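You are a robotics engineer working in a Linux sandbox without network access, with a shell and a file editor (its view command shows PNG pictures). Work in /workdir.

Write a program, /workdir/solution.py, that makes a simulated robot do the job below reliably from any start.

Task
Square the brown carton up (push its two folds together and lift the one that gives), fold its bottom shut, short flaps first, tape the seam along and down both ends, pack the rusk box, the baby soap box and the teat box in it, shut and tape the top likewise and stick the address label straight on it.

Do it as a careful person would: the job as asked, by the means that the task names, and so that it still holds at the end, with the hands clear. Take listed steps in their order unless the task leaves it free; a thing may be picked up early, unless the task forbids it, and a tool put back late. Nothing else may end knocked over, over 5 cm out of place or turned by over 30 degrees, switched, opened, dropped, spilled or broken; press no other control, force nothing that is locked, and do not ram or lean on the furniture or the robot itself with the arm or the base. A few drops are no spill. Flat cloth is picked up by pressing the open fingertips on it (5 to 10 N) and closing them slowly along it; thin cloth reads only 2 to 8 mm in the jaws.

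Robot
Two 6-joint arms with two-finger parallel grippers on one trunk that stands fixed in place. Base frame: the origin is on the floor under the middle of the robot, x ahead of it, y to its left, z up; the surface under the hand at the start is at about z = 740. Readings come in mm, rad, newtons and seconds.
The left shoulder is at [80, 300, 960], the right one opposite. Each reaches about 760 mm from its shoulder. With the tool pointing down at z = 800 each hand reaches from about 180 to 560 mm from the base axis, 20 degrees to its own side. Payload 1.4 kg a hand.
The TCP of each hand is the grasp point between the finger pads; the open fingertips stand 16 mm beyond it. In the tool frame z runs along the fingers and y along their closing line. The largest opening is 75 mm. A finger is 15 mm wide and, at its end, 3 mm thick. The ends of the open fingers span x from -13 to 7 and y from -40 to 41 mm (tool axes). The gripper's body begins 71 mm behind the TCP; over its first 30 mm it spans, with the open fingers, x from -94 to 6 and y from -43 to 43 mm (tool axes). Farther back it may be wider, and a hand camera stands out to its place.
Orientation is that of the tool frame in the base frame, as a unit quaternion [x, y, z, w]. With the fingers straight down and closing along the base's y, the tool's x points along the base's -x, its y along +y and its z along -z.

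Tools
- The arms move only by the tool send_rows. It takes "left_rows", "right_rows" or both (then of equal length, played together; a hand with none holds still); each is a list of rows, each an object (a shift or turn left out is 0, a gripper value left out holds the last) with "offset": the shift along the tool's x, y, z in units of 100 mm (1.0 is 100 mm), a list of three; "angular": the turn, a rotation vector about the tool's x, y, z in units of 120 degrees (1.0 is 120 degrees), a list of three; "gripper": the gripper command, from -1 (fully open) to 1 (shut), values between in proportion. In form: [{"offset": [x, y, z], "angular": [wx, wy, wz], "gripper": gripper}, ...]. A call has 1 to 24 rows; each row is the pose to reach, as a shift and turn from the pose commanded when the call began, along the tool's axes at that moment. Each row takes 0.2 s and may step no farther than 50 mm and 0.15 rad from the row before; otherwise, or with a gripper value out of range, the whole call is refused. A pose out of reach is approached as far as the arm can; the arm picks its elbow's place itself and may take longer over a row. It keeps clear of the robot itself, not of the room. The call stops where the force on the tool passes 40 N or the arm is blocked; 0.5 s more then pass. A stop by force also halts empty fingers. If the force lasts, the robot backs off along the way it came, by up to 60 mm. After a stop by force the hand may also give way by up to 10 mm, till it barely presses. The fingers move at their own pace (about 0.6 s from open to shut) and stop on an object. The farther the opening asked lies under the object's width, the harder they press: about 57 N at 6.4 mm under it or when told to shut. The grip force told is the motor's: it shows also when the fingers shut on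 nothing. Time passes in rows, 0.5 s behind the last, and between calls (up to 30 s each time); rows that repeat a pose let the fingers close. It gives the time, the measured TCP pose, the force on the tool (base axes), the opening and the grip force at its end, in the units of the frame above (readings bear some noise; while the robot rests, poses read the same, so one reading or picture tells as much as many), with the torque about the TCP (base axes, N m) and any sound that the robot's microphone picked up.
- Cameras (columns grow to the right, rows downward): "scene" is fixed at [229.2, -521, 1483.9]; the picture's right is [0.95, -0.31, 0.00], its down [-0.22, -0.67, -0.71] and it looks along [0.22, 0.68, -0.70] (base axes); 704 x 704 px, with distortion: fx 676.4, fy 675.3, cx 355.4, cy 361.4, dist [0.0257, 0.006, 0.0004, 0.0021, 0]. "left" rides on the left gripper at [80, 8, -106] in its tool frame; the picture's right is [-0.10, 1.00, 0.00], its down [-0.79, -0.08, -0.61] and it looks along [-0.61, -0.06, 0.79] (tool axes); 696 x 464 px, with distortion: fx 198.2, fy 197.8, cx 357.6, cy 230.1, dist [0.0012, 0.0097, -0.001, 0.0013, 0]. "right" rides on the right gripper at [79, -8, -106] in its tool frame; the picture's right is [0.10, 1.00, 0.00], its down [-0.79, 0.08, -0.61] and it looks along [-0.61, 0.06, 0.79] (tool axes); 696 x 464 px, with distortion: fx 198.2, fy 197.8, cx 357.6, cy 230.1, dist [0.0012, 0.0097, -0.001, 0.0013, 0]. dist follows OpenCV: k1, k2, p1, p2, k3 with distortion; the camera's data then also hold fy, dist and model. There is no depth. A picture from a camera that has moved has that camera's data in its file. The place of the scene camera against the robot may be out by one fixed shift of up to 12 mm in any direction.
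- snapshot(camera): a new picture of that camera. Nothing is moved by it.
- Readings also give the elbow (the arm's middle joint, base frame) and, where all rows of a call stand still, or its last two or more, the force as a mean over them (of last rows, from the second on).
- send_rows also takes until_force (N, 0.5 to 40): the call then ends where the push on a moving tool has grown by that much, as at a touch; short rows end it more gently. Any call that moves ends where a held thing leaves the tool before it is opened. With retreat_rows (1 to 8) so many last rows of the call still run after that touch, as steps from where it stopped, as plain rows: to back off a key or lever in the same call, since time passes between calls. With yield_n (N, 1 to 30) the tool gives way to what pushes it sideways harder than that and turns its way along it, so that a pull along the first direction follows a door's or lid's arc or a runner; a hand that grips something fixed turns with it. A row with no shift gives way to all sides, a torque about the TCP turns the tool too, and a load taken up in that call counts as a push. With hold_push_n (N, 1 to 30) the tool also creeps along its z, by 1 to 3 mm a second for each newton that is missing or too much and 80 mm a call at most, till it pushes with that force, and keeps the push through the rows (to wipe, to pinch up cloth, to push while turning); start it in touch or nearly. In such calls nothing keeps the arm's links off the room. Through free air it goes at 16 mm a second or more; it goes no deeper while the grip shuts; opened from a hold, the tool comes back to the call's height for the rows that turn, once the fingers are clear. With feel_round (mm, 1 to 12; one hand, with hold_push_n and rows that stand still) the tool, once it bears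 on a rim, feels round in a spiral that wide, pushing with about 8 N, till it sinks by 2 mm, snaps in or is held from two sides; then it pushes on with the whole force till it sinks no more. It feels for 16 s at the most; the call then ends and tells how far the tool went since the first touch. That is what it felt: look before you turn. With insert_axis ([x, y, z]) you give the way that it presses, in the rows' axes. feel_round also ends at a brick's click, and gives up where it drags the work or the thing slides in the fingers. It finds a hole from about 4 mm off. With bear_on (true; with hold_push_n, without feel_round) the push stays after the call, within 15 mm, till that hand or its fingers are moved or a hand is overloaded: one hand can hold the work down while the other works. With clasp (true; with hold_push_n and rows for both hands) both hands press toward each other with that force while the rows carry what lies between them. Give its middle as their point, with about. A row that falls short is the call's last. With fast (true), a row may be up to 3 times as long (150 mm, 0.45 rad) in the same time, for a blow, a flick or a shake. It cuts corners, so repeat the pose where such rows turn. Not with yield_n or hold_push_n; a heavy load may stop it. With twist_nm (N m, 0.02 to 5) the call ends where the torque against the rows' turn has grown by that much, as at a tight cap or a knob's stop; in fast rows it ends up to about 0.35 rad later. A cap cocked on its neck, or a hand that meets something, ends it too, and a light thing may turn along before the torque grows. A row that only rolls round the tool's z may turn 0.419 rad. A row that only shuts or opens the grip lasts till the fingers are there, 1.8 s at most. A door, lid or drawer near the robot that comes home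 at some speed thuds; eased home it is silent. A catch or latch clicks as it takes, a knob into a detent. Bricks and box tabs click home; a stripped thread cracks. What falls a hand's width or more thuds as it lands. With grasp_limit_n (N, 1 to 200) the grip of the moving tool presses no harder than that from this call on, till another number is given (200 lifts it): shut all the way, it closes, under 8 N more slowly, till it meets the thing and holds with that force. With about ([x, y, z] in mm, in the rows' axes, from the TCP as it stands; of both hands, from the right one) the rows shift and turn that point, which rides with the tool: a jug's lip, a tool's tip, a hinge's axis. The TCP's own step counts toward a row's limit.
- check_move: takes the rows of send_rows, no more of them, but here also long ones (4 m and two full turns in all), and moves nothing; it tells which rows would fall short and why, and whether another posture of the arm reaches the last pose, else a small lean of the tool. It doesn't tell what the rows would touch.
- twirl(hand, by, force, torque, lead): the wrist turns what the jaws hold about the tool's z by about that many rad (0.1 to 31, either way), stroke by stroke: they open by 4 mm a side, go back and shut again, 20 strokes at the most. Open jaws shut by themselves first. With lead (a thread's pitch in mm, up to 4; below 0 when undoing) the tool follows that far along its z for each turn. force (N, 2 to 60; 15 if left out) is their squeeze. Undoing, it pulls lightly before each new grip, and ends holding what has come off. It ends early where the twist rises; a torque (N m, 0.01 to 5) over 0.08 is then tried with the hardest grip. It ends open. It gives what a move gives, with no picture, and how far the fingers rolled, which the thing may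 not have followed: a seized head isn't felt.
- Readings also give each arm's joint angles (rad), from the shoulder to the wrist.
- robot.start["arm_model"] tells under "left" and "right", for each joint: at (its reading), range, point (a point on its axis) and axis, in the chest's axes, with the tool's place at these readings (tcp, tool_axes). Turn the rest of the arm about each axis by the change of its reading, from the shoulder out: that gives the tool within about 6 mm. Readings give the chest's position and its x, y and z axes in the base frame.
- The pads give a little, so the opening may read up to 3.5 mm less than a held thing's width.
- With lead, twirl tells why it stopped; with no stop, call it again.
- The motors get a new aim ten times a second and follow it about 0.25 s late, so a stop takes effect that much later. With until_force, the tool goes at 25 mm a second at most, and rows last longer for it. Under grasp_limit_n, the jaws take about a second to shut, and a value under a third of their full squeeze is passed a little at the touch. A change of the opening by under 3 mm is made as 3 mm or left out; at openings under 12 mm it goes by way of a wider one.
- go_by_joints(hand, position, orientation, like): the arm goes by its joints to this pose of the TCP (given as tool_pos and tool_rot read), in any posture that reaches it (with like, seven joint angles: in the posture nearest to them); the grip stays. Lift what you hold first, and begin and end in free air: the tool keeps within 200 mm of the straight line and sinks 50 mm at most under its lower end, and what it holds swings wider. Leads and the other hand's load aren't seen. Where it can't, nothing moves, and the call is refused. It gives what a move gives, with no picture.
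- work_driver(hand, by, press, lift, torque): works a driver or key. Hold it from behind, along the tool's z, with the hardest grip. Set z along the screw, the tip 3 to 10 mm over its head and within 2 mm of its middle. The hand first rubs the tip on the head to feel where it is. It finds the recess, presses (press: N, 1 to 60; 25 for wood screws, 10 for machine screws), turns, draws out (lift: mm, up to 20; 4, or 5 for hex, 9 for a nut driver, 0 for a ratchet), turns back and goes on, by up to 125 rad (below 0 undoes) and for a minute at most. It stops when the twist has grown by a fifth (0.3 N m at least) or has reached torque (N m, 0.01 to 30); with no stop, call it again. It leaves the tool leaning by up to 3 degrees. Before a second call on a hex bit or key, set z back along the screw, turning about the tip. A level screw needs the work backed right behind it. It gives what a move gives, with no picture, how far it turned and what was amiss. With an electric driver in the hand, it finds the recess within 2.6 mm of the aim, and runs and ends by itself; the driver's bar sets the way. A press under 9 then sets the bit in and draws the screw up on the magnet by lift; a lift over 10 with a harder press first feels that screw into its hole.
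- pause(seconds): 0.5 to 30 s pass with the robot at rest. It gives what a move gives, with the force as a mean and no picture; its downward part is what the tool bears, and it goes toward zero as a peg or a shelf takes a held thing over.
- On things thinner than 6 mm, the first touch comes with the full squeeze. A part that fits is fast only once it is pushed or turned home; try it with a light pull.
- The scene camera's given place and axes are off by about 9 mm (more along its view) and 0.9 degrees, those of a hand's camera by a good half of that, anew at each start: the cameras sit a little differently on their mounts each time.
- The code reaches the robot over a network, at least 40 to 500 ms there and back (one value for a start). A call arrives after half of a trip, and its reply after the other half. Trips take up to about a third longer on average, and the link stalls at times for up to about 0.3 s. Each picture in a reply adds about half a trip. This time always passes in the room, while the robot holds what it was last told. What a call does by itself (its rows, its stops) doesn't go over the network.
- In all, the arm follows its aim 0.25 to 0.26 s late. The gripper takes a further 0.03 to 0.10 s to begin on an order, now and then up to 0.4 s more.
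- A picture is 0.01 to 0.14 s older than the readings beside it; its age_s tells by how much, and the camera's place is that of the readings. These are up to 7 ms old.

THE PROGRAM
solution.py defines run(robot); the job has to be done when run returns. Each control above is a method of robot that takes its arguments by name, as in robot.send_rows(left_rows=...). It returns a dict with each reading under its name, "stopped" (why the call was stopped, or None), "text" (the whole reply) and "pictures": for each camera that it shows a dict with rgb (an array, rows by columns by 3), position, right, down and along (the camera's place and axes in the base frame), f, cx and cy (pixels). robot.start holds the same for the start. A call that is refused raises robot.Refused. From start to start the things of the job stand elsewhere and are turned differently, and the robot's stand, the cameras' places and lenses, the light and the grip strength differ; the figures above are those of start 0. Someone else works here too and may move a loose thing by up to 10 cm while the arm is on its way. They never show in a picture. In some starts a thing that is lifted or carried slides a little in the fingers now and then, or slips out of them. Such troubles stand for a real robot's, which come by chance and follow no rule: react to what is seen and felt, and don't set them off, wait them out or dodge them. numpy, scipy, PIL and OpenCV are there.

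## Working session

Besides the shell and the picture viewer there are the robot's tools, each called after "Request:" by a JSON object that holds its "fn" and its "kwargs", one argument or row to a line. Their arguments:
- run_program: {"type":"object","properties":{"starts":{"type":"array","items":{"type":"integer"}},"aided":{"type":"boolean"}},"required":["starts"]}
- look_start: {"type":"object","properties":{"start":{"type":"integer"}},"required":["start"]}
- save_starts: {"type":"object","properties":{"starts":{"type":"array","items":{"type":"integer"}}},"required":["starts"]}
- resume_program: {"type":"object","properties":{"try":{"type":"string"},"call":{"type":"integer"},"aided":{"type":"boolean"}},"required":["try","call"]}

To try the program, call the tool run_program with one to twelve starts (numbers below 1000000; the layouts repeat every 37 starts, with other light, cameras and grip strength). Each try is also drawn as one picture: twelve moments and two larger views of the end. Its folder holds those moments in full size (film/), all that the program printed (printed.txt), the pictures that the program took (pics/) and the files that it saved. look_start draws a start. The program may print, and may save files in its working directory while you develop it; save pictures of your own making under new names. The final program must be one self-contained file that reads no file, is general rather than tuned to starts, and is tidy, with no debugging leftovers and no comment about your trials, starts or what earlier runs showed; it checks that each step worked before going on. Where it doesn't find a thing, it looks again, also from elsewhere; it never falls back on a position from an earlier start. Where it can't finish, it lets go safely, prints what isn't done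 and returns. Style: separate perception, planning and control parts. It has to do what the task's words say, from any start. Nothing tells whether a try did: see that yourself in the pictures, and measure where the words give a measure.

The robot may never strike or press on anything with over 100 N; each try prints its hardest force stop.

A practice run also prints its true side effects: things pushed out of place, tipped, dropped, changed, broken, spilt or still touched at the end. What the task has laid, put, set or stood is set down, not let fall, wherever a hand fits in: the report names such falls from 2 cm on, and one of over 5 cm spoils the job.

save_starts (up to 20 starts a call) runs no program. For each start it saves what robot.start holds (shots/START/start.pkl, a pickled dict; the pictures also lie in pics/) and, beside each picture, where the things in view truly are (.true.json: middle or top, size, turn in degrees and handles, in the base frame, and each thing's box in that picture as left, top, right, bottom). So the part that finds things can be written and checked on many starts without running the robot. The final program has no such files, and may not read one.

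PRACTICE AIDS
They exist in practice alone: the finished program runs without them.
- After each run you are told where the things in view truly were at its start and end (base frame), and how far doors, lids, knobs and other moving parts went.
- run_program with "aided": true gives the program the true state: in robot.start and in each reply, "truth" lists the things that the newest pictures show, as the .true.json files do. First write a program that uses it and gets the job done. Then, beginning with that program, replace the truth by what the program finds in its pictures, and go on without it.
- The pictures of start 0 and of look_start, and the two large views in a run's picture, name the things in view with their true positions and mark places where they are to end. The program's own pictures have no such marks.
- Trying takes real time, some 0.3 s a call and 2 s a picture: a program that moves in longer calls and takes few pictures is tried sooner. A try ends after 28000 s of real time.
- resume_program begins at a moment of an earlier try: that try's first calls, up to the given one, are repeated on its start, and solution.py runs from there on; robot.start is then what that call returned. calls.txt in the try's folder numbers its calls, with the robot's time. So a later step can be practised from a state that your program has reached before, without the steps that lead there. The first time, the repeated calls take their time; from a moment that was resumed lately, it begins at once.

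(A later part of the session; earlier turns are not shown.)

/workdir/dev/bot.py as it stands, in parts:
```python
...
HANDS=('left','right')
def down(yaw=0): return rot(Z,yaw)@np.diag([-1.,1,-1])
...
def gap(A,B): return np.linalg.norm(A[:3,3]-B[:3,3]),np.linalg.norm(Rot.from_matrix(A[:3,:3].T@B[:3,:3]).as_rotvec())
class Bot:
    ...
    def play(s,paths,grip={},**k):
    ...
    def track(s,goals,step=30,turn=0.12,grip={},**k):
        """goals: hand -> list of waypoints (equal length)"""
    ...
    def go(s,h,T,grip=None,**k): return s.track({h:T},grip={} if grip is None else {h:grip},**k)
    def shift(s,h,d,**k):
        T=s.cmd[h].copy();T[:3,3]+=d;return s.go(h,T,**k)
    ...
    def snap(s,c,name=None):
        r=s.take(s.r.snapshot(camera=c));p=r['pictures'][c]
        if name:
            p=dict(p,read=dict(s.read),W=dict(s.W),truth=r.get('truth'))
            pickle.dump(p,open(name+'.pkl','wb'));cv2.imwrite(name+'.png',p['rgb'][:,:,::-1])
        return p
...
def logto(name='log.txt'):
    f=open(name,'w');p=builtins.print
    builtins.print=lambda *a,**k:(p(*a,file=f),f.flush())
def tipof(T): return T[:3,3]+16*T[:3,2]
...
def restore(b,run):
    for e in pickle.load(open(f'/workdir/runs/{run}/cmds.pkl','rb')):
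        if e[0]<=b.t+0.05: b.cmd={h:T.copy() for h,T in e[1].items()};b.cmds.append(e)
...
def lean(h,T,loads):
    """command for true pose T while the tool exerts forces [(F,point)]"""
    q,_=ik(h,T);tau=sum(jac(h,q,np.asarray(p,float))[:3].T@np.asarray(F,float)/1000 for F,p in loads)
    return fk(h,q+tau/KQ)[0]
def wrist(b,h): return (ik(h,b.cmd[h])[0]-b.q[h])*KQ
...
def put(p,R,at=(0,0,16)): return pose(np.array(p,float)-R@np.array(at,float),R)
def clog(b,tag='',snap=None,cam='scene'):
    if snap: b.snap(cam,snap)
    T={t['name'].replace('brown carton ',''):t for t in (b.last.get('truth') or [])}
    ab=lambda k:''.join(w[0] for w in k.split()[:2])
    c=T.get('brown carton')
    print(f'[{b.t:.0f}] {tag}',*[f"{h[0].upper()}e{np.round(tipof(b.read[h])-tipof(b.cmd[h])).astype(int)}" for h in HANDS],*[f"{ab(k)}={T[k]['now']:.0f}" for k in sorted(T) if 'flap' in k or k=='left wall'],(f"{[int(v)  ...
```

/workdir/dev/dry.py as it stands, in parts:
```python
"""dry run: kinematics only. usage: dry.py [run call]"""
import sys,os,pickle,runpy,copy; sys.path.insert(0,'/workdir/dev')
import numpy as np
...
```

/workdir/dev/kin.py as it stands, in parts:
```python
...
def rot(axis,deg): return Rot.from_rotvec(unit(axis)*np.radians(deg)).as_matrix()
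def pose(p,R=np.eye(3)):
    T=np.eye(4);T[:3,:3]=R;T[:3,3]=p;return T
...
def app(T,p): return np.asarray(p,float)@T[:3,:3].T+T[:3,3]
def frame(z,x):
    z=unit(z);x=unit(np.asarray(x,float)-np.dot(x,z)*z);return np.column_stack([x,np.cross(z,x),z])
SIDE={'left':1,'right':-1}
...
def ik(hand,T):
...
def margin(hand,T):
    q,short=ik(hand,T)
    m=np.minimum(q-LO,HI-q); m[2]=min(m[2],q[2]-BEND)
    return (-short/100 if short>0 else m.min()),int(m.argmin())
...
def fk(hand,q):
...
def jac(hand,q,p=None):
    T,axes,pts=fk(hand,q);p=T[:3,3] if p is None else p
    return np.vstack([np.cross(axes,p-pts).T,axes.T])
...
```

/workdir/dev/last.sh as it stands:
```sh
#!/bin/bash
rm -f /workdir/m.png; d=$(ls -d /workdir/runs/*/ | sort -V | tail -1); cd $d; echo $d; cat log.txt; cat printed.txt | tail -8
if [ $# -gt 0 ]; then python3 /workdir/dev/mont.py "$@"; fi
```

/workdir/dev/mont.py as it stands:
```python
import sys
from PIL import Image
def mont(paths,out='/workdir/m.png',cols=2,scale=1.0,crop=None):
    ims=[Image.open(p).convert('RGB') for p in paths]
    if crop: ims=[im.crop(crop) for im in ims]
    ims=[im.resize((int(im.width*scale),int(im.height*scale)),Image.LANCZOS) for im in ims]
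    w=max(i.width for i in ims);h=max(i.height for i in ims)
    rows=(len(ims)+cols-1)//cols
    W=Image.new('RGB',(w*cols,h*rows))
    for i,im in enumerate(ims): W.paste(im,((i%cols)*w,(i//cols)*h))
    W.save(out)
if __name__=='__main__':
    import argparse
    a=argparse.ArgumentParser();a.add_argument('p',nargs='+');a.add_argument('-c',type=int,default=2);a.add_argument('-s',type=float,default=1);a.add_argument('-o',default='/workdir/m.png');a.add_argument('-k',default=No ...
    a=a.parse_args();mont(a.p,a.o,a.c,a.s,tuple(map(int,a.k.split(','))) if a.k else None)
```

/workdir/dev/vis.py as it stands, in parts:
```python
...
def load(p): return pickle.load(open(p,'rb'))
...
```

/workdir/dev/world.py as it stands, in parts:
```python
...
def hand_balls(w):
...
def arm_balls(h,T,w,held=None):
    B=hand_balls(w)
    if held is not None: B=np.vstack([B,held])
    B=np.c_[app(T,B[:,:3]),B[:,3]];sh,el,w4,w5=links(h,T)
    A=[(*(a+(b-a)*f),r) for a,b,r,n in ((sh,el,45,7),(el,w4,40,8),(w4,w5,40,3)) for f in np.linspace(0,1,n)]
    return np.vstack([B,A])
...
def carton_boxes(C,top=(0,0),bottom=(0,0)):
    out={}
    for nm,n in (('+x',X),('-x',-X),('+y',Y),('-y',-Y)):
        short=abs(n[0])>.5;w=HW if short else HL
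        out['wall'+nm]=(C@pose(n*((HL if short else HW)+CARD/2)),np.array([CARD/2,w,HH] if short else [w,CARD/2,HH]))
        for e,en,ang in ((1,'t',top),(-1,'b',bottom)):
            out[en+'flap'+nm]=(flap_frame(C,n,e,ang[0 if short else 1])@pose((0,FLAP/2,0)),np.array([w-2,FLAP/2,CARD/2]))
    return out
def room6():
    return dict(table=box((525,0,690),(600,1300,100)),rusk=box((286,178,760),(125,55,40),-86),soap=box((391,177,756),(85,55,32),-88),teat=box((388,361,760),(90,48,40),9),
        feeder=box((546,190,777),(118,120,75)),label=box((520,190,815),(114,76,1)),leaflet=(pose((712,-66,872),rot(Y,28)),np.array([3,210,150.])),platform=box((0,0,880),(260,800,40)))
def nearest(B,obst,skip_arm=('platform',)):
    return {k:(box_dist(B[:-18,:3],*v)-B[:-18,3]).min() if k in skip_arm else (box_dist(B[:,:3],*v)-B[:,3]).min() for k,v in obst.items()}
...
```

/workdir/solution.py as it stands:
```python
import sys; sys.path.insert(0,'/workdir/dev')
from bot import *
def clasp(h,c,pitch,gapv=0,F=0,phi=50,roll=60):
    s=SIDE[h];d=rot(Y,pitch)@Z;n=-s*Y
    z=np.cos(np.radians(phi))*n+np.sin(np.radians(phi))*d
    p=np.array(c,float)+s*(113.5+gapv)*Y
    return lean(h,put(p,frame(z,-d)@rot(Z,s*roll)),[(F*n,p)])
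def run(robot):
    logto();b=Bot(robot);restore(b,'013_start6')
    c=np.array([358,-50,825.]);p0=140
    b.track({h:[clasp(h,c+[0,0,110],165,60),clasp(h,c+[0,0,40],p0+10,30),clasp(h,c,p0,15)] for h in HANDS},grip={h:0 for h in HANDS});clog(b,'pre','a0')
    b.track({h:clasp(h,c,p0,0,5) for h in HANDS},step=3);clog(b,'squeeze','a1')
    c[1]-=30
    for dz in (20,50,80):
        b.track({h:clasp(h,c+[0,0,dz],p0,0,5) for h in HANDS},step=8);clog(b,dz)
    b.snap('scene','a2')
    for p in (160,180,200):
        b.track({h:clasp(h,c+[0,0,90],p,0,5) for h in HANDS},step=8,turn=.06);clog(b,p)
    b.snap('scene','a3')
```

```bash
cd /workdir; dev/last.sh a1.png a2.png a3.png -c 3 -s 0.6
```

```text
/workdir/runs/021_start6/
[93] pre Le[ 0 -2  0] Re[-1  0  1] bb=0 bt=-0 fb=1 ft=0 lb=0 lt=1 lw=86 rb=-0 rt=-0 [390, -45, 742] y-92 t0
[96] squeeze Le[ 3  8 -6] Re[ 5 -8 -6] bb=0 bt=-0 fb=1 ft=0 lb=0 lt=1 lw=85 rb=-0 rt=-0 [392, -44, 742] y-92 t0
[99] 20 Le[ 3  3 -2] Re[ 4 -4 -5] bb=0 bt=-0 fb=1 ft=0 lb=0 lt=1 lw=63 rb=-0 rt=-0 [389, -50, 755] y-91 t7
[100] 50 Le[ 3  1 -2] Re[ 1 -1 -2] bb=0 bt=-0 fb=1 ft=0 lb=0 lt=1 lw=62 rb=-0 rt=-0 [388, -50, 764] y-92 t12
[102] 80 Le[ 1  1 -1] Re[ 1  0 -3] bb=0 bt=-0 fb=1 ft=0 lb=0 lt=1 lw=78 rb=-0 rt=-0 [385, -47, 742] y-94 t0
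[105] 160 Le[1 0 0] Re[0 1 2] bb=0 bt=-0 fb=1 ft=0 lb=0 lt=1 lw=78 rb=-0 rt=-0 [385, -47, 742] y-94 t0
[107] 180 Le[0 1 0] Re[0 1 1] bb=0 bt=-0 fb=1 ft=0 lb=0 lt=1 lw=78 rb=-0 rt=-0 [385, -47, 742] y-94 t0
[109] 200 Le[ 1  0 -1] Re[1 1 1] bb=0 bt=-0 fb=1 ft=0 lb=0 lt=1 lw=78 rb=-0 rt=-0 [385, -47, 742] y-94 t0
```

View /workdir/m.png

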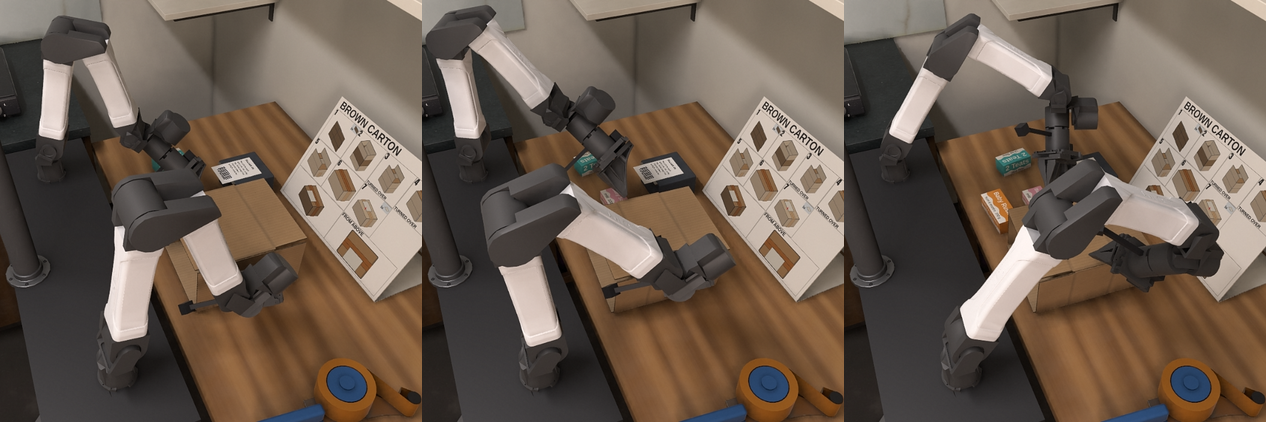

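```bash
cd /workdir; cat > /tmp/o.py <<'E'
import sys; sys.path.insert(0,'/workdir/dev')
from bot import *
import itertools
def clasp(h,C,off,p0,phi,roll):
    s=SIDE[h];d=rot(Y,p0)@Z;n=-s*Y
    z=np.cos(np.radians(phi))*n+np.sin(np.radians(phi))*d
    R=frame(z,-d)@rot(Z,s*roll)
    return C@put(np.array(off)+s*113.5*Y,R,(7 if roll==0 else -8,0,16))
O=room6();O={k:O[k] for k in ('table','rusk','soap','feeder','label','platform')}
C0=pose((0,0,0),np.column_stack([Y,Z,X]))
res=[]
for cy,phi,p0,roll,x0,x1,oz in itertools.product((-45,),(20,30,40),(110,120,130,140),(0,180),(386,),(350,400),(0,25)):
    m=(9,);cl=99;who=''
    for f in np.linspace(0,1,4):
        a=np.radians(90*f);C=pose((x0+(x1-x0)*f,cy,742+127*np.sin(a)+78.5*np.cos(a)),rot(Y,90*f))
        ob=dict(O,**carton_boxes(C@C0))
        for h in HANDS:
            T=clasp(h,C,(0,0,oz),p0,phi,roll);m=min(m,margin(h,T)+(h[0],round(f,1)))
            B=arm_balls(h,T,75);B=B[np.r_[np.where(hand_balls(0)[:,2]<-20)[0],len(B)-18:len(B)]]
            for k,v in nearest(B,ob).items():
                if v<cl: cl=v;who=h[0]+k
    res.append((min(m[0]*150,cl),phi,p0,roll,x0,x1,oz,'%.2f %d %s %.1f'%m,round(cl),who))
for roll in (0,180):
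  for r in [r for r in sorted(res,reverse=True) if r[3]==roll][:6]: print(r[1:])
E
python3 /tmp/o.py
```

```text
(40, 130, 0, 386, 350, 25, '0.09 3 r 1.0', 12, 'lsoap')
(40, 120, 0, 386, 350, 25, '0.20 3 l 0.0', 9, 'lsoap')
(40, 120, 0, 386, 400, 25, '0.13 3 r 1.0', 4, 'llabel')
(40, 140, 0, 386, 350, 0, '-0.00 3 r 1.0', 1, 'lsoap')
(30, 140, 0, 386, 350, 25, '-0.01 3 r 1.0', 0, 'lsoap')
(20, 110, 0, 386, 400, 25, '0.04 3 l 0.0', -2, 'lsoap')
(30, 120, 180, 386, 350, 25, '0.08 3 l 0.0', 23, 'lbflap+x')
(30, 130, 180, 386, 350, 0, '0.07 3 r 1.0', 15, 'lrusk')
(40, 120, 180, 386, 350, 25, '0.12 2 r 0.0', 9, 'lbflap+x')
(30, 120, 180, 386, 400, 25, '0.04 3 r 1.0', 23, 'lbflap+x')
(40, 130, 180, 386, 350, 0, '0.03 3 r 1.0', 9, 'rbflap-x')
(20, 120, 180, 386, 400, 25, '0.02 3 l 0.0', 21, 'llabel')
```

```bash
cd /workdir; cat > solution.py <<'E'
import sys; sys.path.insert(0,'/workdir/dev')
from bot import *
AT=np.array([-8,0,16.])
def clasp(h,C,p0,gapv=0,F=0,phi=30,off=(0,0,22)):
    s=SIDE[h];d=rot(Y,p0)@Z;n=-s*Y
    z=np.cos(np.radians(phi))*n+np.sin(np.radians(phi))*d
    T=C@put(np.array(off)+s*(113.5+gapv)*Y,frame(z,d),AT)
    return lean(h,T,[(F*C[:3,:3]@n,app(T,AT))])
def run(robot):
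    logto();b=Bot(robot);restore(b,'013_start6')
    c=np.array([392,-50,818.5]);p0=124;C=pose(c,rot(Z,-2))
    b.track({h:[clasp(h,pose([-20,0,130])@C,165,70),clasp(h,pose([0,0,40])@C,p0+10,40),clasp(h,C,p0,15)] for h in HANDS},grip={h:75 for h in HANDS});clog(b,'pre','a0')
    F=9
    b.track({h:clasp(h,C,p0,0,F) for h in HANDS},step=3);clog(b,'squeeze','a1');print([app(b.read[h],AT) for h in HANDS],b.F)
    e=np.array([365,-70,867.])
    def mid(f):
        a=np.radians(90*f);m=c+(e-c)*f;m[2]=740+127*np.sin(a)+78.5*np.cos(a)+14;return pose(m,rot(Y,90*f))
    b.track({h:clasp(h,mid(0),p0,0,F) for h in HANDS},step=3);clog(b,'lift')
    for f0 in (0,.25,.5,.75):
        b.track({h:[clasp(h,mid(f),p0,0,F) for f in np.linspace(f0,f0+.25,3)] for h in HANDS},step=10,turn=.06);clog(b,f0+.25)
    b.snap('scene','a2');E=pose(e,rot(Y,90))
    b.track({h:clasp(h,E,p0,0,F) for h in HANDS},step=3);clog(b,'down')
    b.track({h:clasp(h,E,p0,20) for h in HANDS},step=5);clog(b,'free','a3')
E
python3 dev/dry.py 013_start6 53
```

```text
line 12 m0.03 {}
    try: runpy.run_path('/workdir/solution.py')['run'](f);P('dry ok t',round(f.t),'lowest margin',round(f.low,3))
  File "/workdir/solution.py", line 20, in run
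    if m[i][0]<0: raise RuntimeError(f'out of reach {h} {i} {m[i]} {p[i][:3,3]} {np.degrees(ik(h,p[i])[0])}')
RuntimeError: out of reach right 8 (np.float64(-0.05857505485152292), 3) [ 391.8 -189.3  889.7] [ -2.8  46.5  81.1  91.4  27.7 -95.3]
```

```bash
cd /workdir; sed -i 's/d=rot(Y,p0)@Z;/d=rot(Y,p0+(0 if s>0 else -8))@Z;/; s/e=np.array(\[365,-70,867.\])/e=np.array([360,-55,867.])/' solution.py; python3 dev/dry.py 013_start6 53
```

```text
    try: runpy.run_path('/workdir/solution.py')['run'](f);P('dry ok t',round(f.t),'lowest margin',round(f.low,3))
  File "/workdir/solution.py", line 12, in run
    if m[i][0]<0: raise RuntimeError(f'out of reach {h} {i} {m[i]} {p[i][:3,3]} {np.degrees(ik(h,p[i])[0])}')
RuntimeError: out of reach right 16 (np.float64(-0.008228642387809959), 5) [ 364.6 -251.2  971.5] [ -15.8    0.5  118.6   62.9   27.4 -118.4]
```

```bash
cd /workdir; cat >> dev/bot.py <<'E'
def swing(b,goals,step=35,turn=0.13,grip={},**k):
    goals={h:(g if isinstance(g,list) else [g]) for h,g in goals.items()}
    paths={h:[] for h in goals};prev={h:ik(h,b.cmd[h])[0] for h in goals}
    for j in range(max(len(g) for g in goals.values())):
        nx={h:ik(h,g[min(j,len(g)-1)])[0] for h,g in goals.items()};n=1
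        for h,g in goals.items():
            if margin(h,g[min(j,len(g)-1)])[0]<0: raise RuntimeError(f'out of reach goal {h} {j} {margin(h,g[min(j,len(g)-1)])}')
            P=[fk(h,prev[h]+(nx[h]-prev[h])*f)[0] for f in np.linspace(0,1,11)]
            n=max(n,int(np.ceil(10*max(max(gap(a,c)[0]/step,gap(a,c)[1]/turn) for a,c in zip(P,P[1:])))))
        for h in goals: paths[h]+=[fk(h,prev[h]+(nx[h]-prev[h])*(i+1)/n)[0] for i in range(n)]
        prev=nx
    return b.play(paths,grip,**k)
E
sed -i 's/b.track({h:\[clasp(h,pose(\[-20,0,130\])@C,165,70),clasp/swing(b,{h:[clasp(h,pose([0,0,110])@C,145,70),clasp/' solution.py;python3 dev/dry.py 013_start6 53
```

```text
    try: runpy.run_path('/workdir/solution.py')['run'](f);P('dry ok t',round(f.t),'lowest margin',round(f.low,3))
  File "/workdir/solution.py", line 12, in run
    if margin(h,g[min(j,len(g)-1)])[0]<0: raise RuntimeError(f'out of reach goal {h} {j} {margin(h,g[min(j,len(g)-1)])}')
RuntimeError: out of reach goal right 0 (np.float64(-0.010206023443188439), 5)
```

```bash
cd /workdir; python3 - <<'E'
s=open('solution.py').read()
s=s.replace("    z=np.cos(np.radians(phi))","    phi=30 if s>0 else 40;AT=np.array([-8 if s>0 else 7,0,16.])\n    z=np.cos(np.radians(phi))").replace("frame(z,d)","frame(z,s*d)").replace("else -8))","else -2))")
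open('solution.py','w').write(s)
E
python3 dev/dry.py 013_start6 53
```

```text
dry ok t 117 lowest margin 0.138
```

Request:
{"fn": "resume_program", "kwargs": {
  "try": "runs/013_start6",
  "call": 53,
  "aided": true
}}

```text
start 6: the program ran to its end; ended at 120 s after 14 calls; force stops 0; side effects: carton left top is still touched; picture: runs/022_start6/film.png
truly, at the start (base frame, mm): brown carton middle [386.0, -45.0, 742.0], turned -90.0 degrees; rusk box middle [286.0, 178.0, 760.0], turned -86.0 degrees; brown carton inside top [341.0, -45.0, 818.0], turned -90.0 degrees; baby soap box middle [391.0, 177.0, 756.0], turned -88.0 degrees; teat box middle [388.0, 361.0, 760.0], turned -171.0 degrees; address label middle [520.0, 190.0, 815.0], turned -90.0 degrees; brown carton left bottom flap middle [301.0, -10.0, 748.0], turned to 0.0 degrees (shut 90.0, open 0.0); brown carton front bottom flap middle [297.0, -45.0, 742.0], turned to 0.0 degrees (shut 90.0, open 0.0); brown carton left wall middle [386.0, -10.0, 748.0], turned to 2.0 degrees (shut 90.0, open 0.0); brown carton back bottom flap middle [297.0, -195.0, 751.0], turned to 0.0 degrees (shut 90.0, open 0.0); brown carton back wall middle [386.0, -195.0, 751.0], turned to 178.0 degrees (shut 90.0, open 0.0); brown carton left top flap middle [471.0, -10.0, 748.0], turned to 0.0 degrees (shut 90.0, open 0.0); brown carton right bottom flap middle [301.0, -230.0, 744.0], turned to -0.0 degrees (shut 90.0, open 0.0); brown carton front top flap middle [475.0, -45.0, 742.0], turned to 0.0 degrees (shut 90.0, open 0.0); brown carton right wall middle [386.0, -230.0, 744.0], turned to 2.0 degrees (shut 90.0, open 0.0); label feeder middle [546.0, 190.0, 777.0], turned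 -90.0 degrees
truly, at the end (base frame, mm): brown carton middle [362.0, 52.0, 742.0], turned -89.0 degrees; rusk box middle [280.0, 224.0, 760.0], turned -89.0 degrees; brown carton inside top [317.0, 52.0, 818.0], turned -89.0 degrees; baby soap box middle [392.0, 208.0, 756.0], turned -95.0 degrees; teat box middle [388.0, 361.0, 760.0], turned -171.0 degrees; address label middle [520.0, 190.0, 815.0], turned -90.0 degrees; brown carton left wall middle [361.0, 111.0, 799.0], turned to 45.9 degrees (shut 90.0, open 0.0); brown carton left top flap middle [446.0, 112.0, 798.0], turned to 1.4 degrees (shut 90.0, open 0.0); brown carton right wall middle [363.0, -111.0, 796.0], turned to 45.9 degrees (shut 90.0, open 0.0); brown carton left bottom flap middle [276.0, 110.0, 798.0], turned to 1.3 degrees (shut 90.0, open 0.0); brown carton right top flap middle [448.0, -110.0, 796.0], turned to -0.0 degrees (shut 90.0, open 0.0); brown carton front top flap middle [450.0, 53.0, 742.0], turned to 0.4 degrees (shut 90.0, open 0.0); brown carton back wall middle [363.0, -52.0, 853.0], turned to 134.1 degrees (shut 90.0, open 0.0); brown carton right bottom flap middle [278.0, -112.0, 796.0], turned to 0.0 degrees (shut 90.0, open 0.0); brown carton back top flap middle [451.0, -51.0, 852.0], turned to 1.6 degrees (shut 90.0, open 0.0); brown carton front bottom flap middle [273.0, 51.0, 742.0], turned to 0.5 degrees (shut 90.0, open 0.0)
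truly, parts that move: brown carton left bottom flap turns from 90 (shut) to 0 (open) degrees: 0 at the start, 0 to 1.3 on the way, 1.3 at the end; brown carton front bottom flap turns from 90 (shut) to 0 (open) degrees: 0 at the start, 0 to 1.3 on the way, 0.5 at the end; brown carton left wall turns from 90 (shut) to 0 (open) degrees: 2 at the start, 2 to 85.7 on the way, 45.9 at the end; brown carton back bottom flap turns from 90 (shut) to 0 (open) degrees: 0 at the start, 0 to 0.1 on the way, 0.1 at the end; brown carton back wall turns from 90 (shut) to 0 (open) degrees: 178 at the start, 94.3 to 178 on the way, 134.1 at the end; brown carton left top flap turns from 90 (shut) to 0 (open) degrees: 0 at the start, 0 to 1.5 on the way, 1.4 at the end; brown carton right bottom flap turns from 90 (shut) to 0 (open) degrees: -0 at the start, -0 to -0 on the way, 0 at the end; brown carton front top flap turns from 90 (shut) to 0 (open) degrees: 0 at the start, 0 to 0.4 on the way, 0.4 at the end
```

```bash
cd /workdir; dev/last.sh a1.png a2.png a3.png -c 3 -s 0.6
```

```text
/workdir/runs/022_start6/
[96] pre Le[ 0  0 -1] Re[1 0 2] bb=0 bt=-0 ft=0 lb=0 lt=1 lw=86 rb=-0 rt=-0 [390, -45, 742] y-92 t0
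[100] squeeze Le[ 7  7 -4] Re[ 7 -4 -4] bb=0 bt=-0 fb=1 ft=0 lb=0 lt=1 lw=71 rb=-0 rt=-0 [402, -43, 767] y-85 t13
[array([392.8,  57.5, 845.1]), array([ 395.9, -170.2,  834.8])] {'left': array([-3.4,  4.9,  3.6]), 'right': array([-1.3, -3.2,  2.8])}
[103] lift Le[ 1  2 -5] Re[ 3 -1 -1] bb=0 bt=-0 fb=1 ft=0 lb=0 lt=1 lw=67 rb=-0 rt=-0 [397, -43, 783] y-79 t17
[106] 0.25 Le[ 1  1 -2] Re[ 1  0 -1] bb=0 bt=-0 fb=1 ft=0 lb=0 lt=1 lw=65 rb=0 rt=-0 [387, -33, 771] y-85 t15
[108] 0.5 Le[1 0 1] Re[0 1 1] bb=0 bt=-0 fb=1 ft=0 lb=-0 lt=1 lw=75 rb=0 rt=-0 [375, -11, 742] y-91 t0
[111] 0.75 Le[ 1  1 -1] Re[2 1 2] bb=0 bt=-0 fb=1 ft=0 lb=-0 lt=1 lw=75 rb=0 rt=-0 [375, -11, 742] y-91 t0
[114] 1.0 Le[10 -6 23] Re[ 9 -2 25] bb=0 bt=3 fb=1 ft=0 lb=-0 lt=1 lw=68 rb=0 rt=-0 [375, -11, 742] y-91 t0
[116] down Le[ 0 -1  5] Re[1 2 6] bb=0 bt=2 ft=0 lb=1 lt=2 lw=42 rb=0 rt=-0 [362, 50, 742] y-90 t0
[119] free Le[ 1 -2  3] Re[1 2 0] bt=2 fb=0 ft=0 lb=1 lt=1 lw=46 rb=0 rt=-0 [362, 52, 742] y-89 t0
```

View /workdir/m.png

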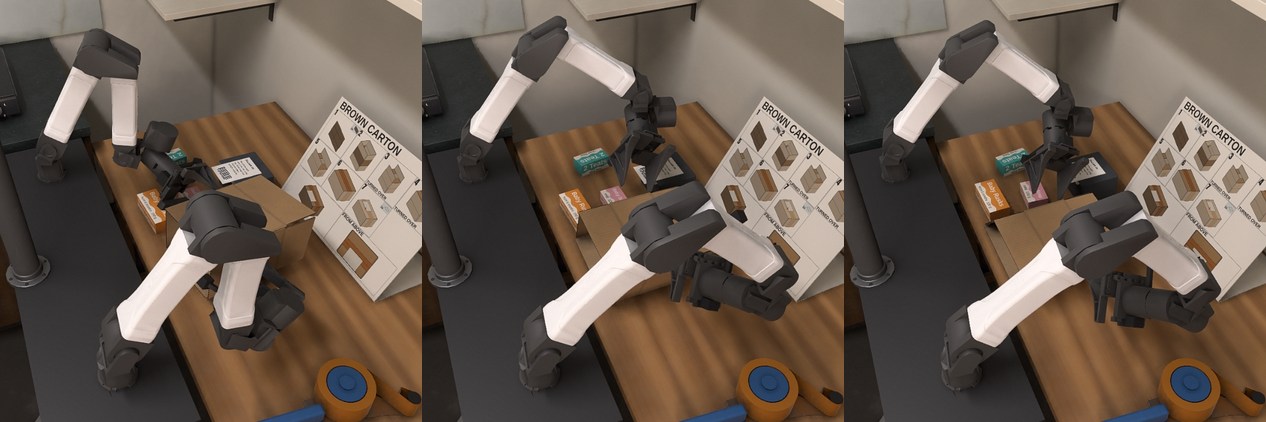

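```bash
cd /workdir; cat > solution.py <<'E'
import sys; sys.path.insert(0,'/workdir/dev')
from bot import *
def force(b,h):
    q=b.q[h];J=jac(h,q,tipof(b.read[h]))[:3].T/1000;tau=wrist(b,h);w=1/np.array([1.5,1.5,1.5,.15,.1,.1])
    return np.linalg.lstsq(J*w[:,None],tau*w,rcond=None)[0]
def run(robot):
    logto();b=Bot(robot);h='right'
    for name,R,at,p in (('table down',down(0),(0,0,16),(330,-350,740)),('table lean',rot(Y,-30)@down(0),(7,0,16),(330,-350,740)),('card',down(0),(0,0,16),(386,-150,752.5))):
        p=np.array(p,float);T=lambda d,F=0:lean(h,put(p+d,R,at),[(-F*Z,p+d)])
        swing(b,{h:T(60*Z)},grip={h:0});b.go(h,[T(10*Z)],step=10);b.go(h,T(0*Z,16),step=3);print(name,force(b,h),b.F[h])
        for s in (10,20,30,45):
            b.go(h,T(-s*Y*(1 if name=='card' else -0.5),16),step=3);print('  ',s,force(b,h),b.F[h],end=' ');clog(b)
        b.shift(h,[0,0,60])
E
python3 dev/dry.py
```

```text
line 10 m0.91 {'r:table': -6}
line 12 m0.90 {'r:table': -6}
line 12 m0.90 {'r:table': -5}
line 12 m0.90 {'r:table': -5}
line 12 m0.89 {'r:table': -5}
line 10 m0.35 {'r:table': -11}
line 12 m0.35 {'r:table': -11}
line 12 m0.34 {'r:table': -11}
line 12 m0.34 {'r:table': -11}
line 12 m0.33 {'r:table': -11}
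line 10 m0.82 {'r:table': 4}
line 12 m0.88 {'r:table': 4}
line 12 m0.89 {'r:table': 4}
line 12 m0.90 {'r:table': 4}
line 12 m0.91 {'r:table': 4}
dry ok t 40 lowest margin 0.293
```

Request:
{"fn": "run_program", "kwargs": {
  "starts": [6],
  "aided": true
}}

```text
start 6: the program ran to its end; ended at 42 s after 24 calls; force stops 1, the hardest at 54 N; side effects: none; picture: runs/023_start6/film.png
truly, at the start (base frame, mm): brown carton middle [386.0, -45.0, 742.0], turned -90.0 degrees; rusk box middle [286.0, 178.0, 760.0], turned -86.0 degrees; brown carton inside top [341.0, -45.0, 818.0], turned -90.0 degrees; baby soap box middle [391.0, 177.0, 756.0], turned -88.0 degrees; teat box middle [388.0, 361.0, 760.0], turned -171.0 degrees; address label middle [520.0, 190.0, 815.0], turned -90.0 degrees; brown carton left bottom flap middle [301.0, -10.0, 748.0], turned to 0.0 degrees (shut 90.0, open 0.0); brown carton front bottom flap middle [297.0, -45.0, 742.0], turned to 0.0 degrees (shut 90.0, open 0.0); brown carton left wall middle [386.0, -10.0, 748.0], turned to 2.0 degrees (shut 90.0, open 0.0); brown carton back bottom flap middle [297.0, -195.0, 751.0], turned to 0.0 degrees (shut 90.0, open 0.0); brown carton back wall middle [386.0, -195.0, 751.0], turned to 178.0 degrees (shut 90.0, open 0.0); brown carton left top flap middle [471.0, -10.0, 748.0], turned to 0.0 degrees (shut 90.0, open 0.0); brown carton right bottom flap middle [301.0, -230.0, 744.0], turned to -0.0 degrees (shut 90.0, open 0.0); brown carton front top flap middle [475.0, -45.0, 742.0], turned to 0.0 degrees (shut 90.0, open 0.0); brown carton right wall middle [386.0, -230.0, 744.0], turned to 2.0 degrees (shut 90.0, open 0.0); label feeder middle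 [546.0, 190.0, 777.0], turned -90.0 degrees
truly, at the end (base frame, mm): brown carton middle [391.0, -31.0, 742.0], turned -90.0 degrees; rusk box middle [286.0, 178.0, 760.0], turned -86.0 degrees; brown carton inside top [346.0, -31.0, 818.0], turned -90.0 degrees; baby soap box middle [391.0, 177.0, 756.0], turned -88.0 degrees; teat box middle [388.0, 361.0, 760.0], turned -171.0 degrees; address label middle [520.0, 190.0, 815.0], turned -90.0 degrees; brown carton back wall middle [391.0, -181.0, 751.0], turned to 178.0 degrees (shut 90.0, open 0.0); brown carton right wall middle [391.0, -216.0, 744.0], turned to 2.0 degrees (shut 90.0, open 0.0); brown carton back bottom flap middle [302.0, -181.0, 751.0], turned to 0.0 degrees (shut 90.0, open 0.0); brown carton right bottom flap middle [306.0, -216.0, 744.0], turned to 0.0 degrees (shut 90.0, open 0.0); brown carton back top flap middle [480.0, -181.0, 751.0], turned to 0.0 degrees (shut 90.0, open 0.0); brown carton right top flap middle [476.0, -216.0, 744.0], turned to 0.0 degrees (shut 90.0, open 0.0); brown carton front bottom flap middle [302.0, -31.0, 742.0], turned to 0.0 degrees (shut 90.0, open 0.0); brown carton front top flap middle [480.0, -31.0, 742.0], turned to 0.0 degrees (shut 90.0, open 0.0); brown carton left wall middle [391.0, 4.0, 748.0], turned to 2.0 degrees (shut 90.0, open 0.0); brown carton left bottom flap middle [306.0, 4.0, 748.0], turned to 0.0 degrees (shut 90.0, open 0.0)
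truly, parts that move: brown carton left bottom flap turns from 90 (shut) to 0 (open) degrees: 0 at the start, 0 to 0 on the way, 0 at the end; brown carton front bottom flap turns from 90 (shut) to 0 (open) degrees: 0 at the start, 0 to 0 on the way, 0 at the end; brown carton left wall turns from 90 (shut) to 0 (open) degrees: 2 at the start, 2 to 2 on the way, 2 at the end; brown carton back bottom flap turns from 90 (shut) to 0 (open) degrees: 0 at the start, 0 to 0 on the way, 0 at the end; brown carton back wall turns from 90 (shut) to 0 (open) degrees: 178 at the start, 178 to 178 on the way, 178 at the end; brown carton left top flap turns from 90 (shut) to 0 (open) degrees: 0 at the start, 0 to 0 on the way, 0 at the end; brown carton right bottom flap turns from 90 (shut) to 0 (open) degrees: -0 at the start, -0 to -0 on the way, 0 at the end; brown carton front top flap turns from 90 (shut) to 0 (open) degrees: 0 at the start, 0 to 0 on the way, 0 at the end
```

```bash
cd /workdir; dev/last.sh | sed 's/bb=.*rb=-0//'
```

```text
/workdir/runs/023_start6/
table down [ -0.5   0.3 -13.1] [-1.7  0.7 12.5]
   10 [ -0.2   1.3 -12. ] [-0.1 -1.3 15.2]
[8]  Le[0 0 0] Re[-2 -4  4]  rt=-0 [386, -45, 742] y-90 t0
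   20 [  0.    2.7 -11.7] [ 2.2 -3.5 15.8]
[10]  Le[0 0 0] Re[-2 -9  5]  rt=-0 [386, -45, 742] y-90 t0
   30 [  0.1   4.1 -10.9] [ 1.3 -4.3 15.4]
[11]  Le[0 0 0] Re[ -2 -13   5]  rt=-0 [386, -45, 742] y-90 t0
   45 [  0.1   6.1 -10.2] [-1.4 -6.1  8.8]
[13]  Le[0 0 0] Re[ -2 -20   5]  rt=-0 [386, -45, 742] y-90 t0
table lean [ 20.4  -0.7 -67.9] [-3.2 -0.9 19.5]
   10 [ 20.   -0.9 -66.6] [-3.8 -2.5 20.2]
[22]  Le[0 0 0] Re[20 -8 14]  rt=-0 [386, -45, 742] y-90 t0
   20 [ 20.   -0.8 -66.6] [-5.  -2.4 21.6]
[23]  Le[0 0 0] Re[ 20 -11  14]  rt=-0 [386, -45, 742] y-90 t0
   30 [ 19.6  -0.8 -65.3] [-3.  -3.  20.1]
[24]  Le[0 0 0] Re[ 20 -15  14]  rt=-0 [386, -45, 742] y-90 t0
   45 [ 19.   -1.1 -63.5] [-4.3 -2.6 20.6]
[26]  Le[0 0 0] Re[ 20 -22  14]  rt=-0 [386, -45, 742] y-90 t0
STOP stopped in row 6 (right hand): the force on the tool passed its limit at 54 N (the readings are from after the stop); the commanded pose is now the measured one
card [ -1.    2.5 -11.2] [-0.5 -3.6 18. ]
   10 [ -0.7   1.1 -10.8] [ 4.1  1.9 15.6]
[35]  Le[0 0 0] Re[ 1 -3  6] bb=0 bt=0 fb=0 ft=0 lt=0 lw=2 rb=0 rt=0 [391, -20, 746] y-89 t2
   20 [ -0.5  -1.3 -10.5] [ 4.2  4.8 15.4]
[37]  Le[0 0 0] Re[1 6 6] bb=0 bt=0 fb=0 ft=0 lt=0 lw=2 rb=0 rt=0 [391, -20, 746] y-89 t2
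   30 [ 0.1 -4.  -9.7] [ 2.8  6.6 13.7]
[39]  Le[0 0 0] Re[ 1 15  6] bb=0 bt=0 fb=0 ft=0 lt=0 lw=2 rb=0 rt=0 [391, -20, 746] y-89 t2
   45 [ 0.4 -6.1 -9.5] [ 2.5  8.  12.7]
[41]  Le[0 0 0] Re[ 1 21  6] bb=0 bt=0 fb=0 ft=0 lt=0 lw=2 rb=0 rt=0 [391, -27, 746] y-90 t2
```

```bash
cd /workdir; python3 - <<'E'
import sys; sys.path.insert(0,'dev')
from bot import *
p=pickle.load(open('runs/022_start6/a1.pkl','rb'))
for t in p['truth']:
    if 'wall' in t['name'] or t['name']=='brown carton': print(t['name'],t['centre'],t.get('axis'),t.get('pivot'))
for h in HANDS: print(h,app(p['read'][h],[(x,y,16) for y in (-39,39) for x in (-8,7)]).round().tolist())
D=pickle.load(open('runs/023_start6/data.pkl','rb'))
for d in D[6:16]:
    c,r,q,F,T=d['right'];print(tipof(c),np.degrees(ik('right',c)[0]),np.degrees(ik('right',c)[0]-q),F)
E
cd runs/022_start6; python3 ../../dev/mont.py a0.png a1.png -k 200,230,520,560 -s 2
```

```text
brown carton [402.0, -43.0, 767.0] None None
brown carton left wall [392.0, 58.0, 819.0] [-1.0, -0.09, 0.0] [393.0, 48.0, 894.0]
brown carton right wall [413.0, -159.0, 868.0] [-1.0, -0.09, 0.0] [412.0, -150.0, 794.0]
brown carton back wall [403.0, -59.0, 920.0] [-1.0, -0.09, 0.0] [413.0, -166.0, 943.0]
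left [[371.0, 59.0, 812.0], [383.0, 65.0, 805.0], [414.0, 57.0, 878.0], [426.0, 63.0, 870.0]]
right [[375.0, -170.0, 802.0], [366.0, -160.0, 808.0], [417.0, -171.0, 868.0], [407.0, -161.0, 874.0]]
[ 337.1 -327.3  733.8] [ -5.   30.8 123.8  23.7  89.8  -5. ] [ 0.5  0.5  0.4 -1.1 -5.1  1.8] [-1.4 -6.1  8.8]
[ 337.1 -327.3  793.8] [ -5.   21.2 120.5  36.6  89.8  -5. ] [ 0.1  0.1 -0.2 -0.1 -0.5  0.4] [ 0.8 -1.8 -3.9]
[ 336.1 -350.   803.5] [-12.6  -1.8 149.9   2.6  83.7 -11. ] [-0.1  0.2  0.3 -0.8 -0.4 -0.1] [ 4.3 -0.8 -0.6]
[ 336.1 -350.   753.5] [-12.6  11.1 153.9 -14.4  83.7 -11. ] [-0.1  0.4 -0.2 -0.1 -0.3  0. ] [-1.9  0.   3.5]
[ 305.2 -344.9  731.4] [-12.6  15.  154.9 -12.5  84.3 -11. ] [-0.1  2.5  0.5  1.4  0.1 -0.1] [-3.2 -0.9 19.5]
[ 305.1 -340.4  731.4] [-11.4  14.8 155.2 -12.8  84.8  -9.9] [0.9 2.3 0.8 1.2 0.6 1. ] [-3.8 -2.5 20.2]
[ 304.9 -335.9  731.3] [-10.2  14.7 155.5 -13.   85.4  -8.8] [ 1.2  2.3  0.9  1.1 -0.1  1.7] [-5.  -2.4 21.6]
[ 304.8 -331.4  731.3] [ -8.9  14.5 155.7 -13.1  86.   -7.7] [2.3 2.2 1.  1.3 0.1 2.7] [-3.  -3.  20.1]
[ 304.6 -324.6  731.3] [ -7.   14.4 155.9 -13.3  86.8  -6.1] [4.1 2.1 1.2 1.  0.9 4.3] [-4.3 -2.6 20.6]
[ 304.6 -324.6  791.3] [ -7.   -2.4 151.6   7.9  86.8  -6.1] [  4.1 -14.8  -3.1  22.2   0.9   4.3] [-3.9 -3.3 20.1]
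```

View /workdir/m.png

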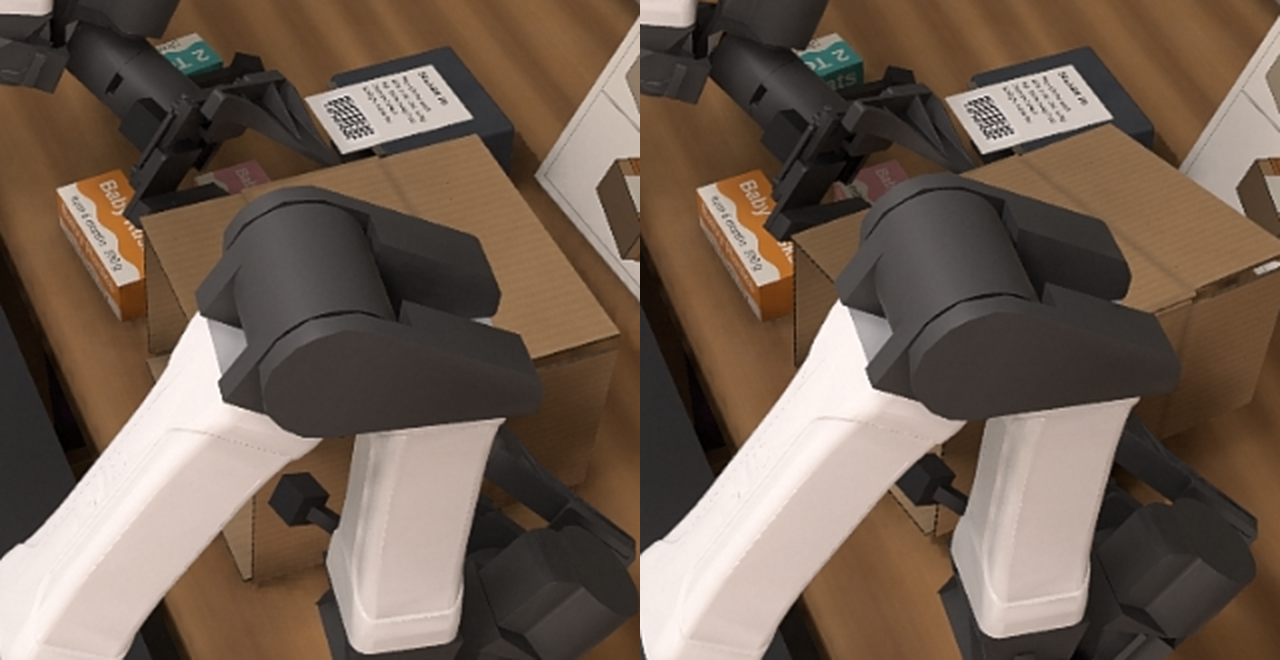

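```bash
cd /workdir; python3 - <<'E'
s=open('runs/022_start6/solution.py').read()
i=s.index("    F=9")
s=s[:i]+"""    for g,F in ((8,0),(5,0),(2,0),(0,0),(0,2),(0,4),(0,6),(0,9)):
        b.track({h:clasp(h,C,p0,g,F) for h in HANDS},step=3);clog(b,(g,F))
        if F in (2,6): b.snap('left',f'l{F}');b.snap('right',f'r{F}');b.snap('scene')
"""
open('solution.py','w').write(s)
E
python3 dev/dry.py 013_start6 53
```

```text
dry ok t 108 lowest margin 0.231
```

Request:
{"fn": "resume_program", "kwargs": {
  "try": "runs/013_start6",
  "call": 53,
  "aided": true
}}

```text
start 6: the program ran to its end; ended at 112 s after 17 calls; force stops 0; side effects: carton right is still touched; carton left is still touched; picture: runs/024_start6/film.png
truly, at the start (base frame, mm): brown carton middle [386.0, -45.0, 742.0], turned -90.0 degrees; rusk box middle [286.0, 178.0, 760.0], turned -86.0 degrees; brown carton inside top [341.0, -45.0, 818.0], turned -90.0 degrees; baby soap box middle [391.0, 177.0, 756.0], turned -88.0 degrees; teat box middle [388.0, 361.0, 760.0], turned -171.0 degrees; address label middle [520.0, 190.0, 815.0], turned -90.0 degrees; brown carton left bottom flap middle [301.0, -10.0, 748.0], turned to 0.0 degrees (shut 90.0, open 0.0); brown carton front bottom flap middle [297.0, -45.0, 742.0], turned to 0.0 degrees (shut 90.0, open 0.0); brown carton left wall middle [386.0, -10.0, 748.0], turned to 2.0 degrees (shut 90.0, open 0.0); brown carton back bottom flap middle [297.0, -195.0, 751.0], turned to 0.0 degrees (shut 90.0, open 0.0); brown carton back wall middle [386.0, -195.0, 751.0], turned to 178.0 degrees (shut 90.0, open 0.0); brown carton left top flap middle [471.0, -10.0, 748.0], turned to 0.0 degrees (shut 90.0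, open 0.0); brown carton right bottom flap middle [301.0, -230.0, 744.0], turned to -0.0 degrees (shut 90.0, open 0.0); brown carton front top flap middle [475.0, -45.0, 742.0], turned to 0.0 degrees (shut 90.0, open 0.0); brown carton right wall middle [386.0, -230.0, 744.0], turned to 2.0 degrees (shut 90.0, open 0.0); label feeder middle [546.0, 190.0, 777.0], turned -90.0 degrees
truly, at the end (base frame, mm): brown carton middle [392.0, -45.0, 742.0], turned -89.0 degrees; rusk box middle [286.0, 178.0, 760.0], turned -86.0 degrees; baby soap box middle [391.0, 177.0, 756.0], turned -88.0 degrees; teat box middle [388.0, 361.0, 760.0], turned -171.0 degrees; address label middle [520.0, 190.0, 815.0], turned -90.0 degrees; brown carton right wall middle [393.0, -160.0, 819.0], turned to 86.8 degrees (shut 90.0, open 0.0); brown carton left wall middle [390.0, 63.0, 819.0], turned to 86.8 degrees (shut 90.0, open 0.0); brown carton left top flap middle [475.0, 64.0, 819.0], turned to 1.3 degrees (shut 90.0, open 0.0); brown carton right bottom flap middle [309.0, -162.0, 819.0], turned to -0.0 degrees (shut 90.0, open 0.0); brown carton right top flap middle [478.0, -159.0, 819.0], turned to -0.0 degrees (shut 90.0, open 0.0); brown carton left bottom flap middle [305.0, 62.0, 819.0], turned to 0.0 degrees (shut 90.0, open 0.0); brown carton back wall middle [392.0, -53.0, 896.0], turned to 93.2 degrees (shut 90.0, open 0.0); brown carton back bottom flap middle [303.0, -54.0, 896.0], turned to 0.0 degrees (shut 90.0, open 0.0); brown carton back top flap middle [481.0, -51.0, 896.0], turned to -0.5 degrees (shut 90.0, open 0.0); brown carton front top flap middle [480.0, -43.0, 742.0], turned to 0.1 degrees (shut 90.0, open 0.0); brown carton front bottom flap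 middle [303.0, -46.0, 743.0], turned to 1.3 degrees (shut 90.0, open 0.0)
truly, parts that move: brown carton left bottom flap turns from 90 (shut) to 0 (open) degrees: 0 at the start, 0 to 0 on the way, 0 at the end; brown carton front bottom flap turns from 90 (shut) to 0 (open) degrees: 0 at the start, 0 to 1.3 on the way, 1.3 at the end; brown carton left wall turns from 90 (shut) to 0 (open) degrees: 2 at the start, 2 to 86.8 on the way, 86.8 at the end; brown carton back bottom flap turns from 90 (shut) to 0 (open) degrees: 0 at the start, 0 to 0 on the way, 0 at the end; brown carton back wall turns from 90 (shut) to 0 (open) degrees: 178 at the start, 93.2 to 178 on the way, 93.2 at the end; brown carton left top flap turns from 90 (shut) to 0 (open) degrees: 0 at the start, 0 to 1.3 on the way, 1.3 at the end; brown carton right bottom flap turns from 90 (shut) to 0 (open) degrees: -0 at the start, -0 to -0 on the way, -0 at the end; brown carton front top flap turns from 90 (shut) to 0 (open) degrees: 0 at the start, 0 to 0.1 on the way, 0.1 at the end
```

```bash
cd /workdir; dev/last.sh l2.png r2.png l6.png r6.png -c 2 -s 0.9
```

```text
/workdir/runs/024_start6/
[97] pre Le[ 1  0 -1] Re[ 0 -1  2] bb=0 bt=-0 ft=0 lb=0 lt=1 lw=86 rb=-0 rt=-0 [390, -45, 742] y-92 t0
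[99] (8, 0) Le[-1  0 -1] Re[0 1 1] bb=0 bt=-0 fb=1 ft=0 lb=0 lt=1 lw=86 rb=-0 rt=-0 [390, -45, 742] y-92 t0
[100] (5, 0) Le[0 0 0] Re[-1  1  1] bb=0 bt=-0 fb=1 ft=0 lb=0 lt=1 lw=86 rb=-0 rt=-0 [390, -45, 742] y-92 t0
[102] (2, 0) Le[0 0 0] Re[0 1 0] bb=0 bt=-0 fb=1 ft=0 lb=0 lt=1 lw=86 rb=-0 rt=-0 [390, -43, 742] y-91 t0
[103] (0, 0) Le[0 0 0] Re[0 0 0] bb=0 bt=-0 fb=1 ft=0 lb=0 lt=1 lw=86 rb=-0 rt=-0 [391, -43, 742] y-90 t0
[104] (0, 2) Le[ 2  2 -1] Re[ 2 -1 -1] bb=0 bt=-0 fb=1 ft=0 lb=0 lt=1 lw=87 rb=-0 rt=-0 [393, -44, 742] y-89 t0
[107] (0, 4) Le[ 4  5 -4] Re[ 4 -2 -2] bb=0 bt=-0 fb=1 ft=0 lb=0 lt=1 lw=87 rb=-0 rt=-0 [393, -44, 742] y-89 t0
[108] (0, 6) Le[ 5  7 -5] Re[ 6 -3 -4] bb=0 bt=-0 fb=1 ft=0 lb=0 lt=1 lw=87 rb=-0 rt=-0 [392, -44, 742] y-89 t0
[111] (0, 9) Le[ 8 11 -7] Re[ 8 -5 -5] bb=0 bt=-0 fb=1 ft=0 lb=0 lt=1 lw=87 rb=-0 rt=-0 [392, -45, 742] y-89 t0
```

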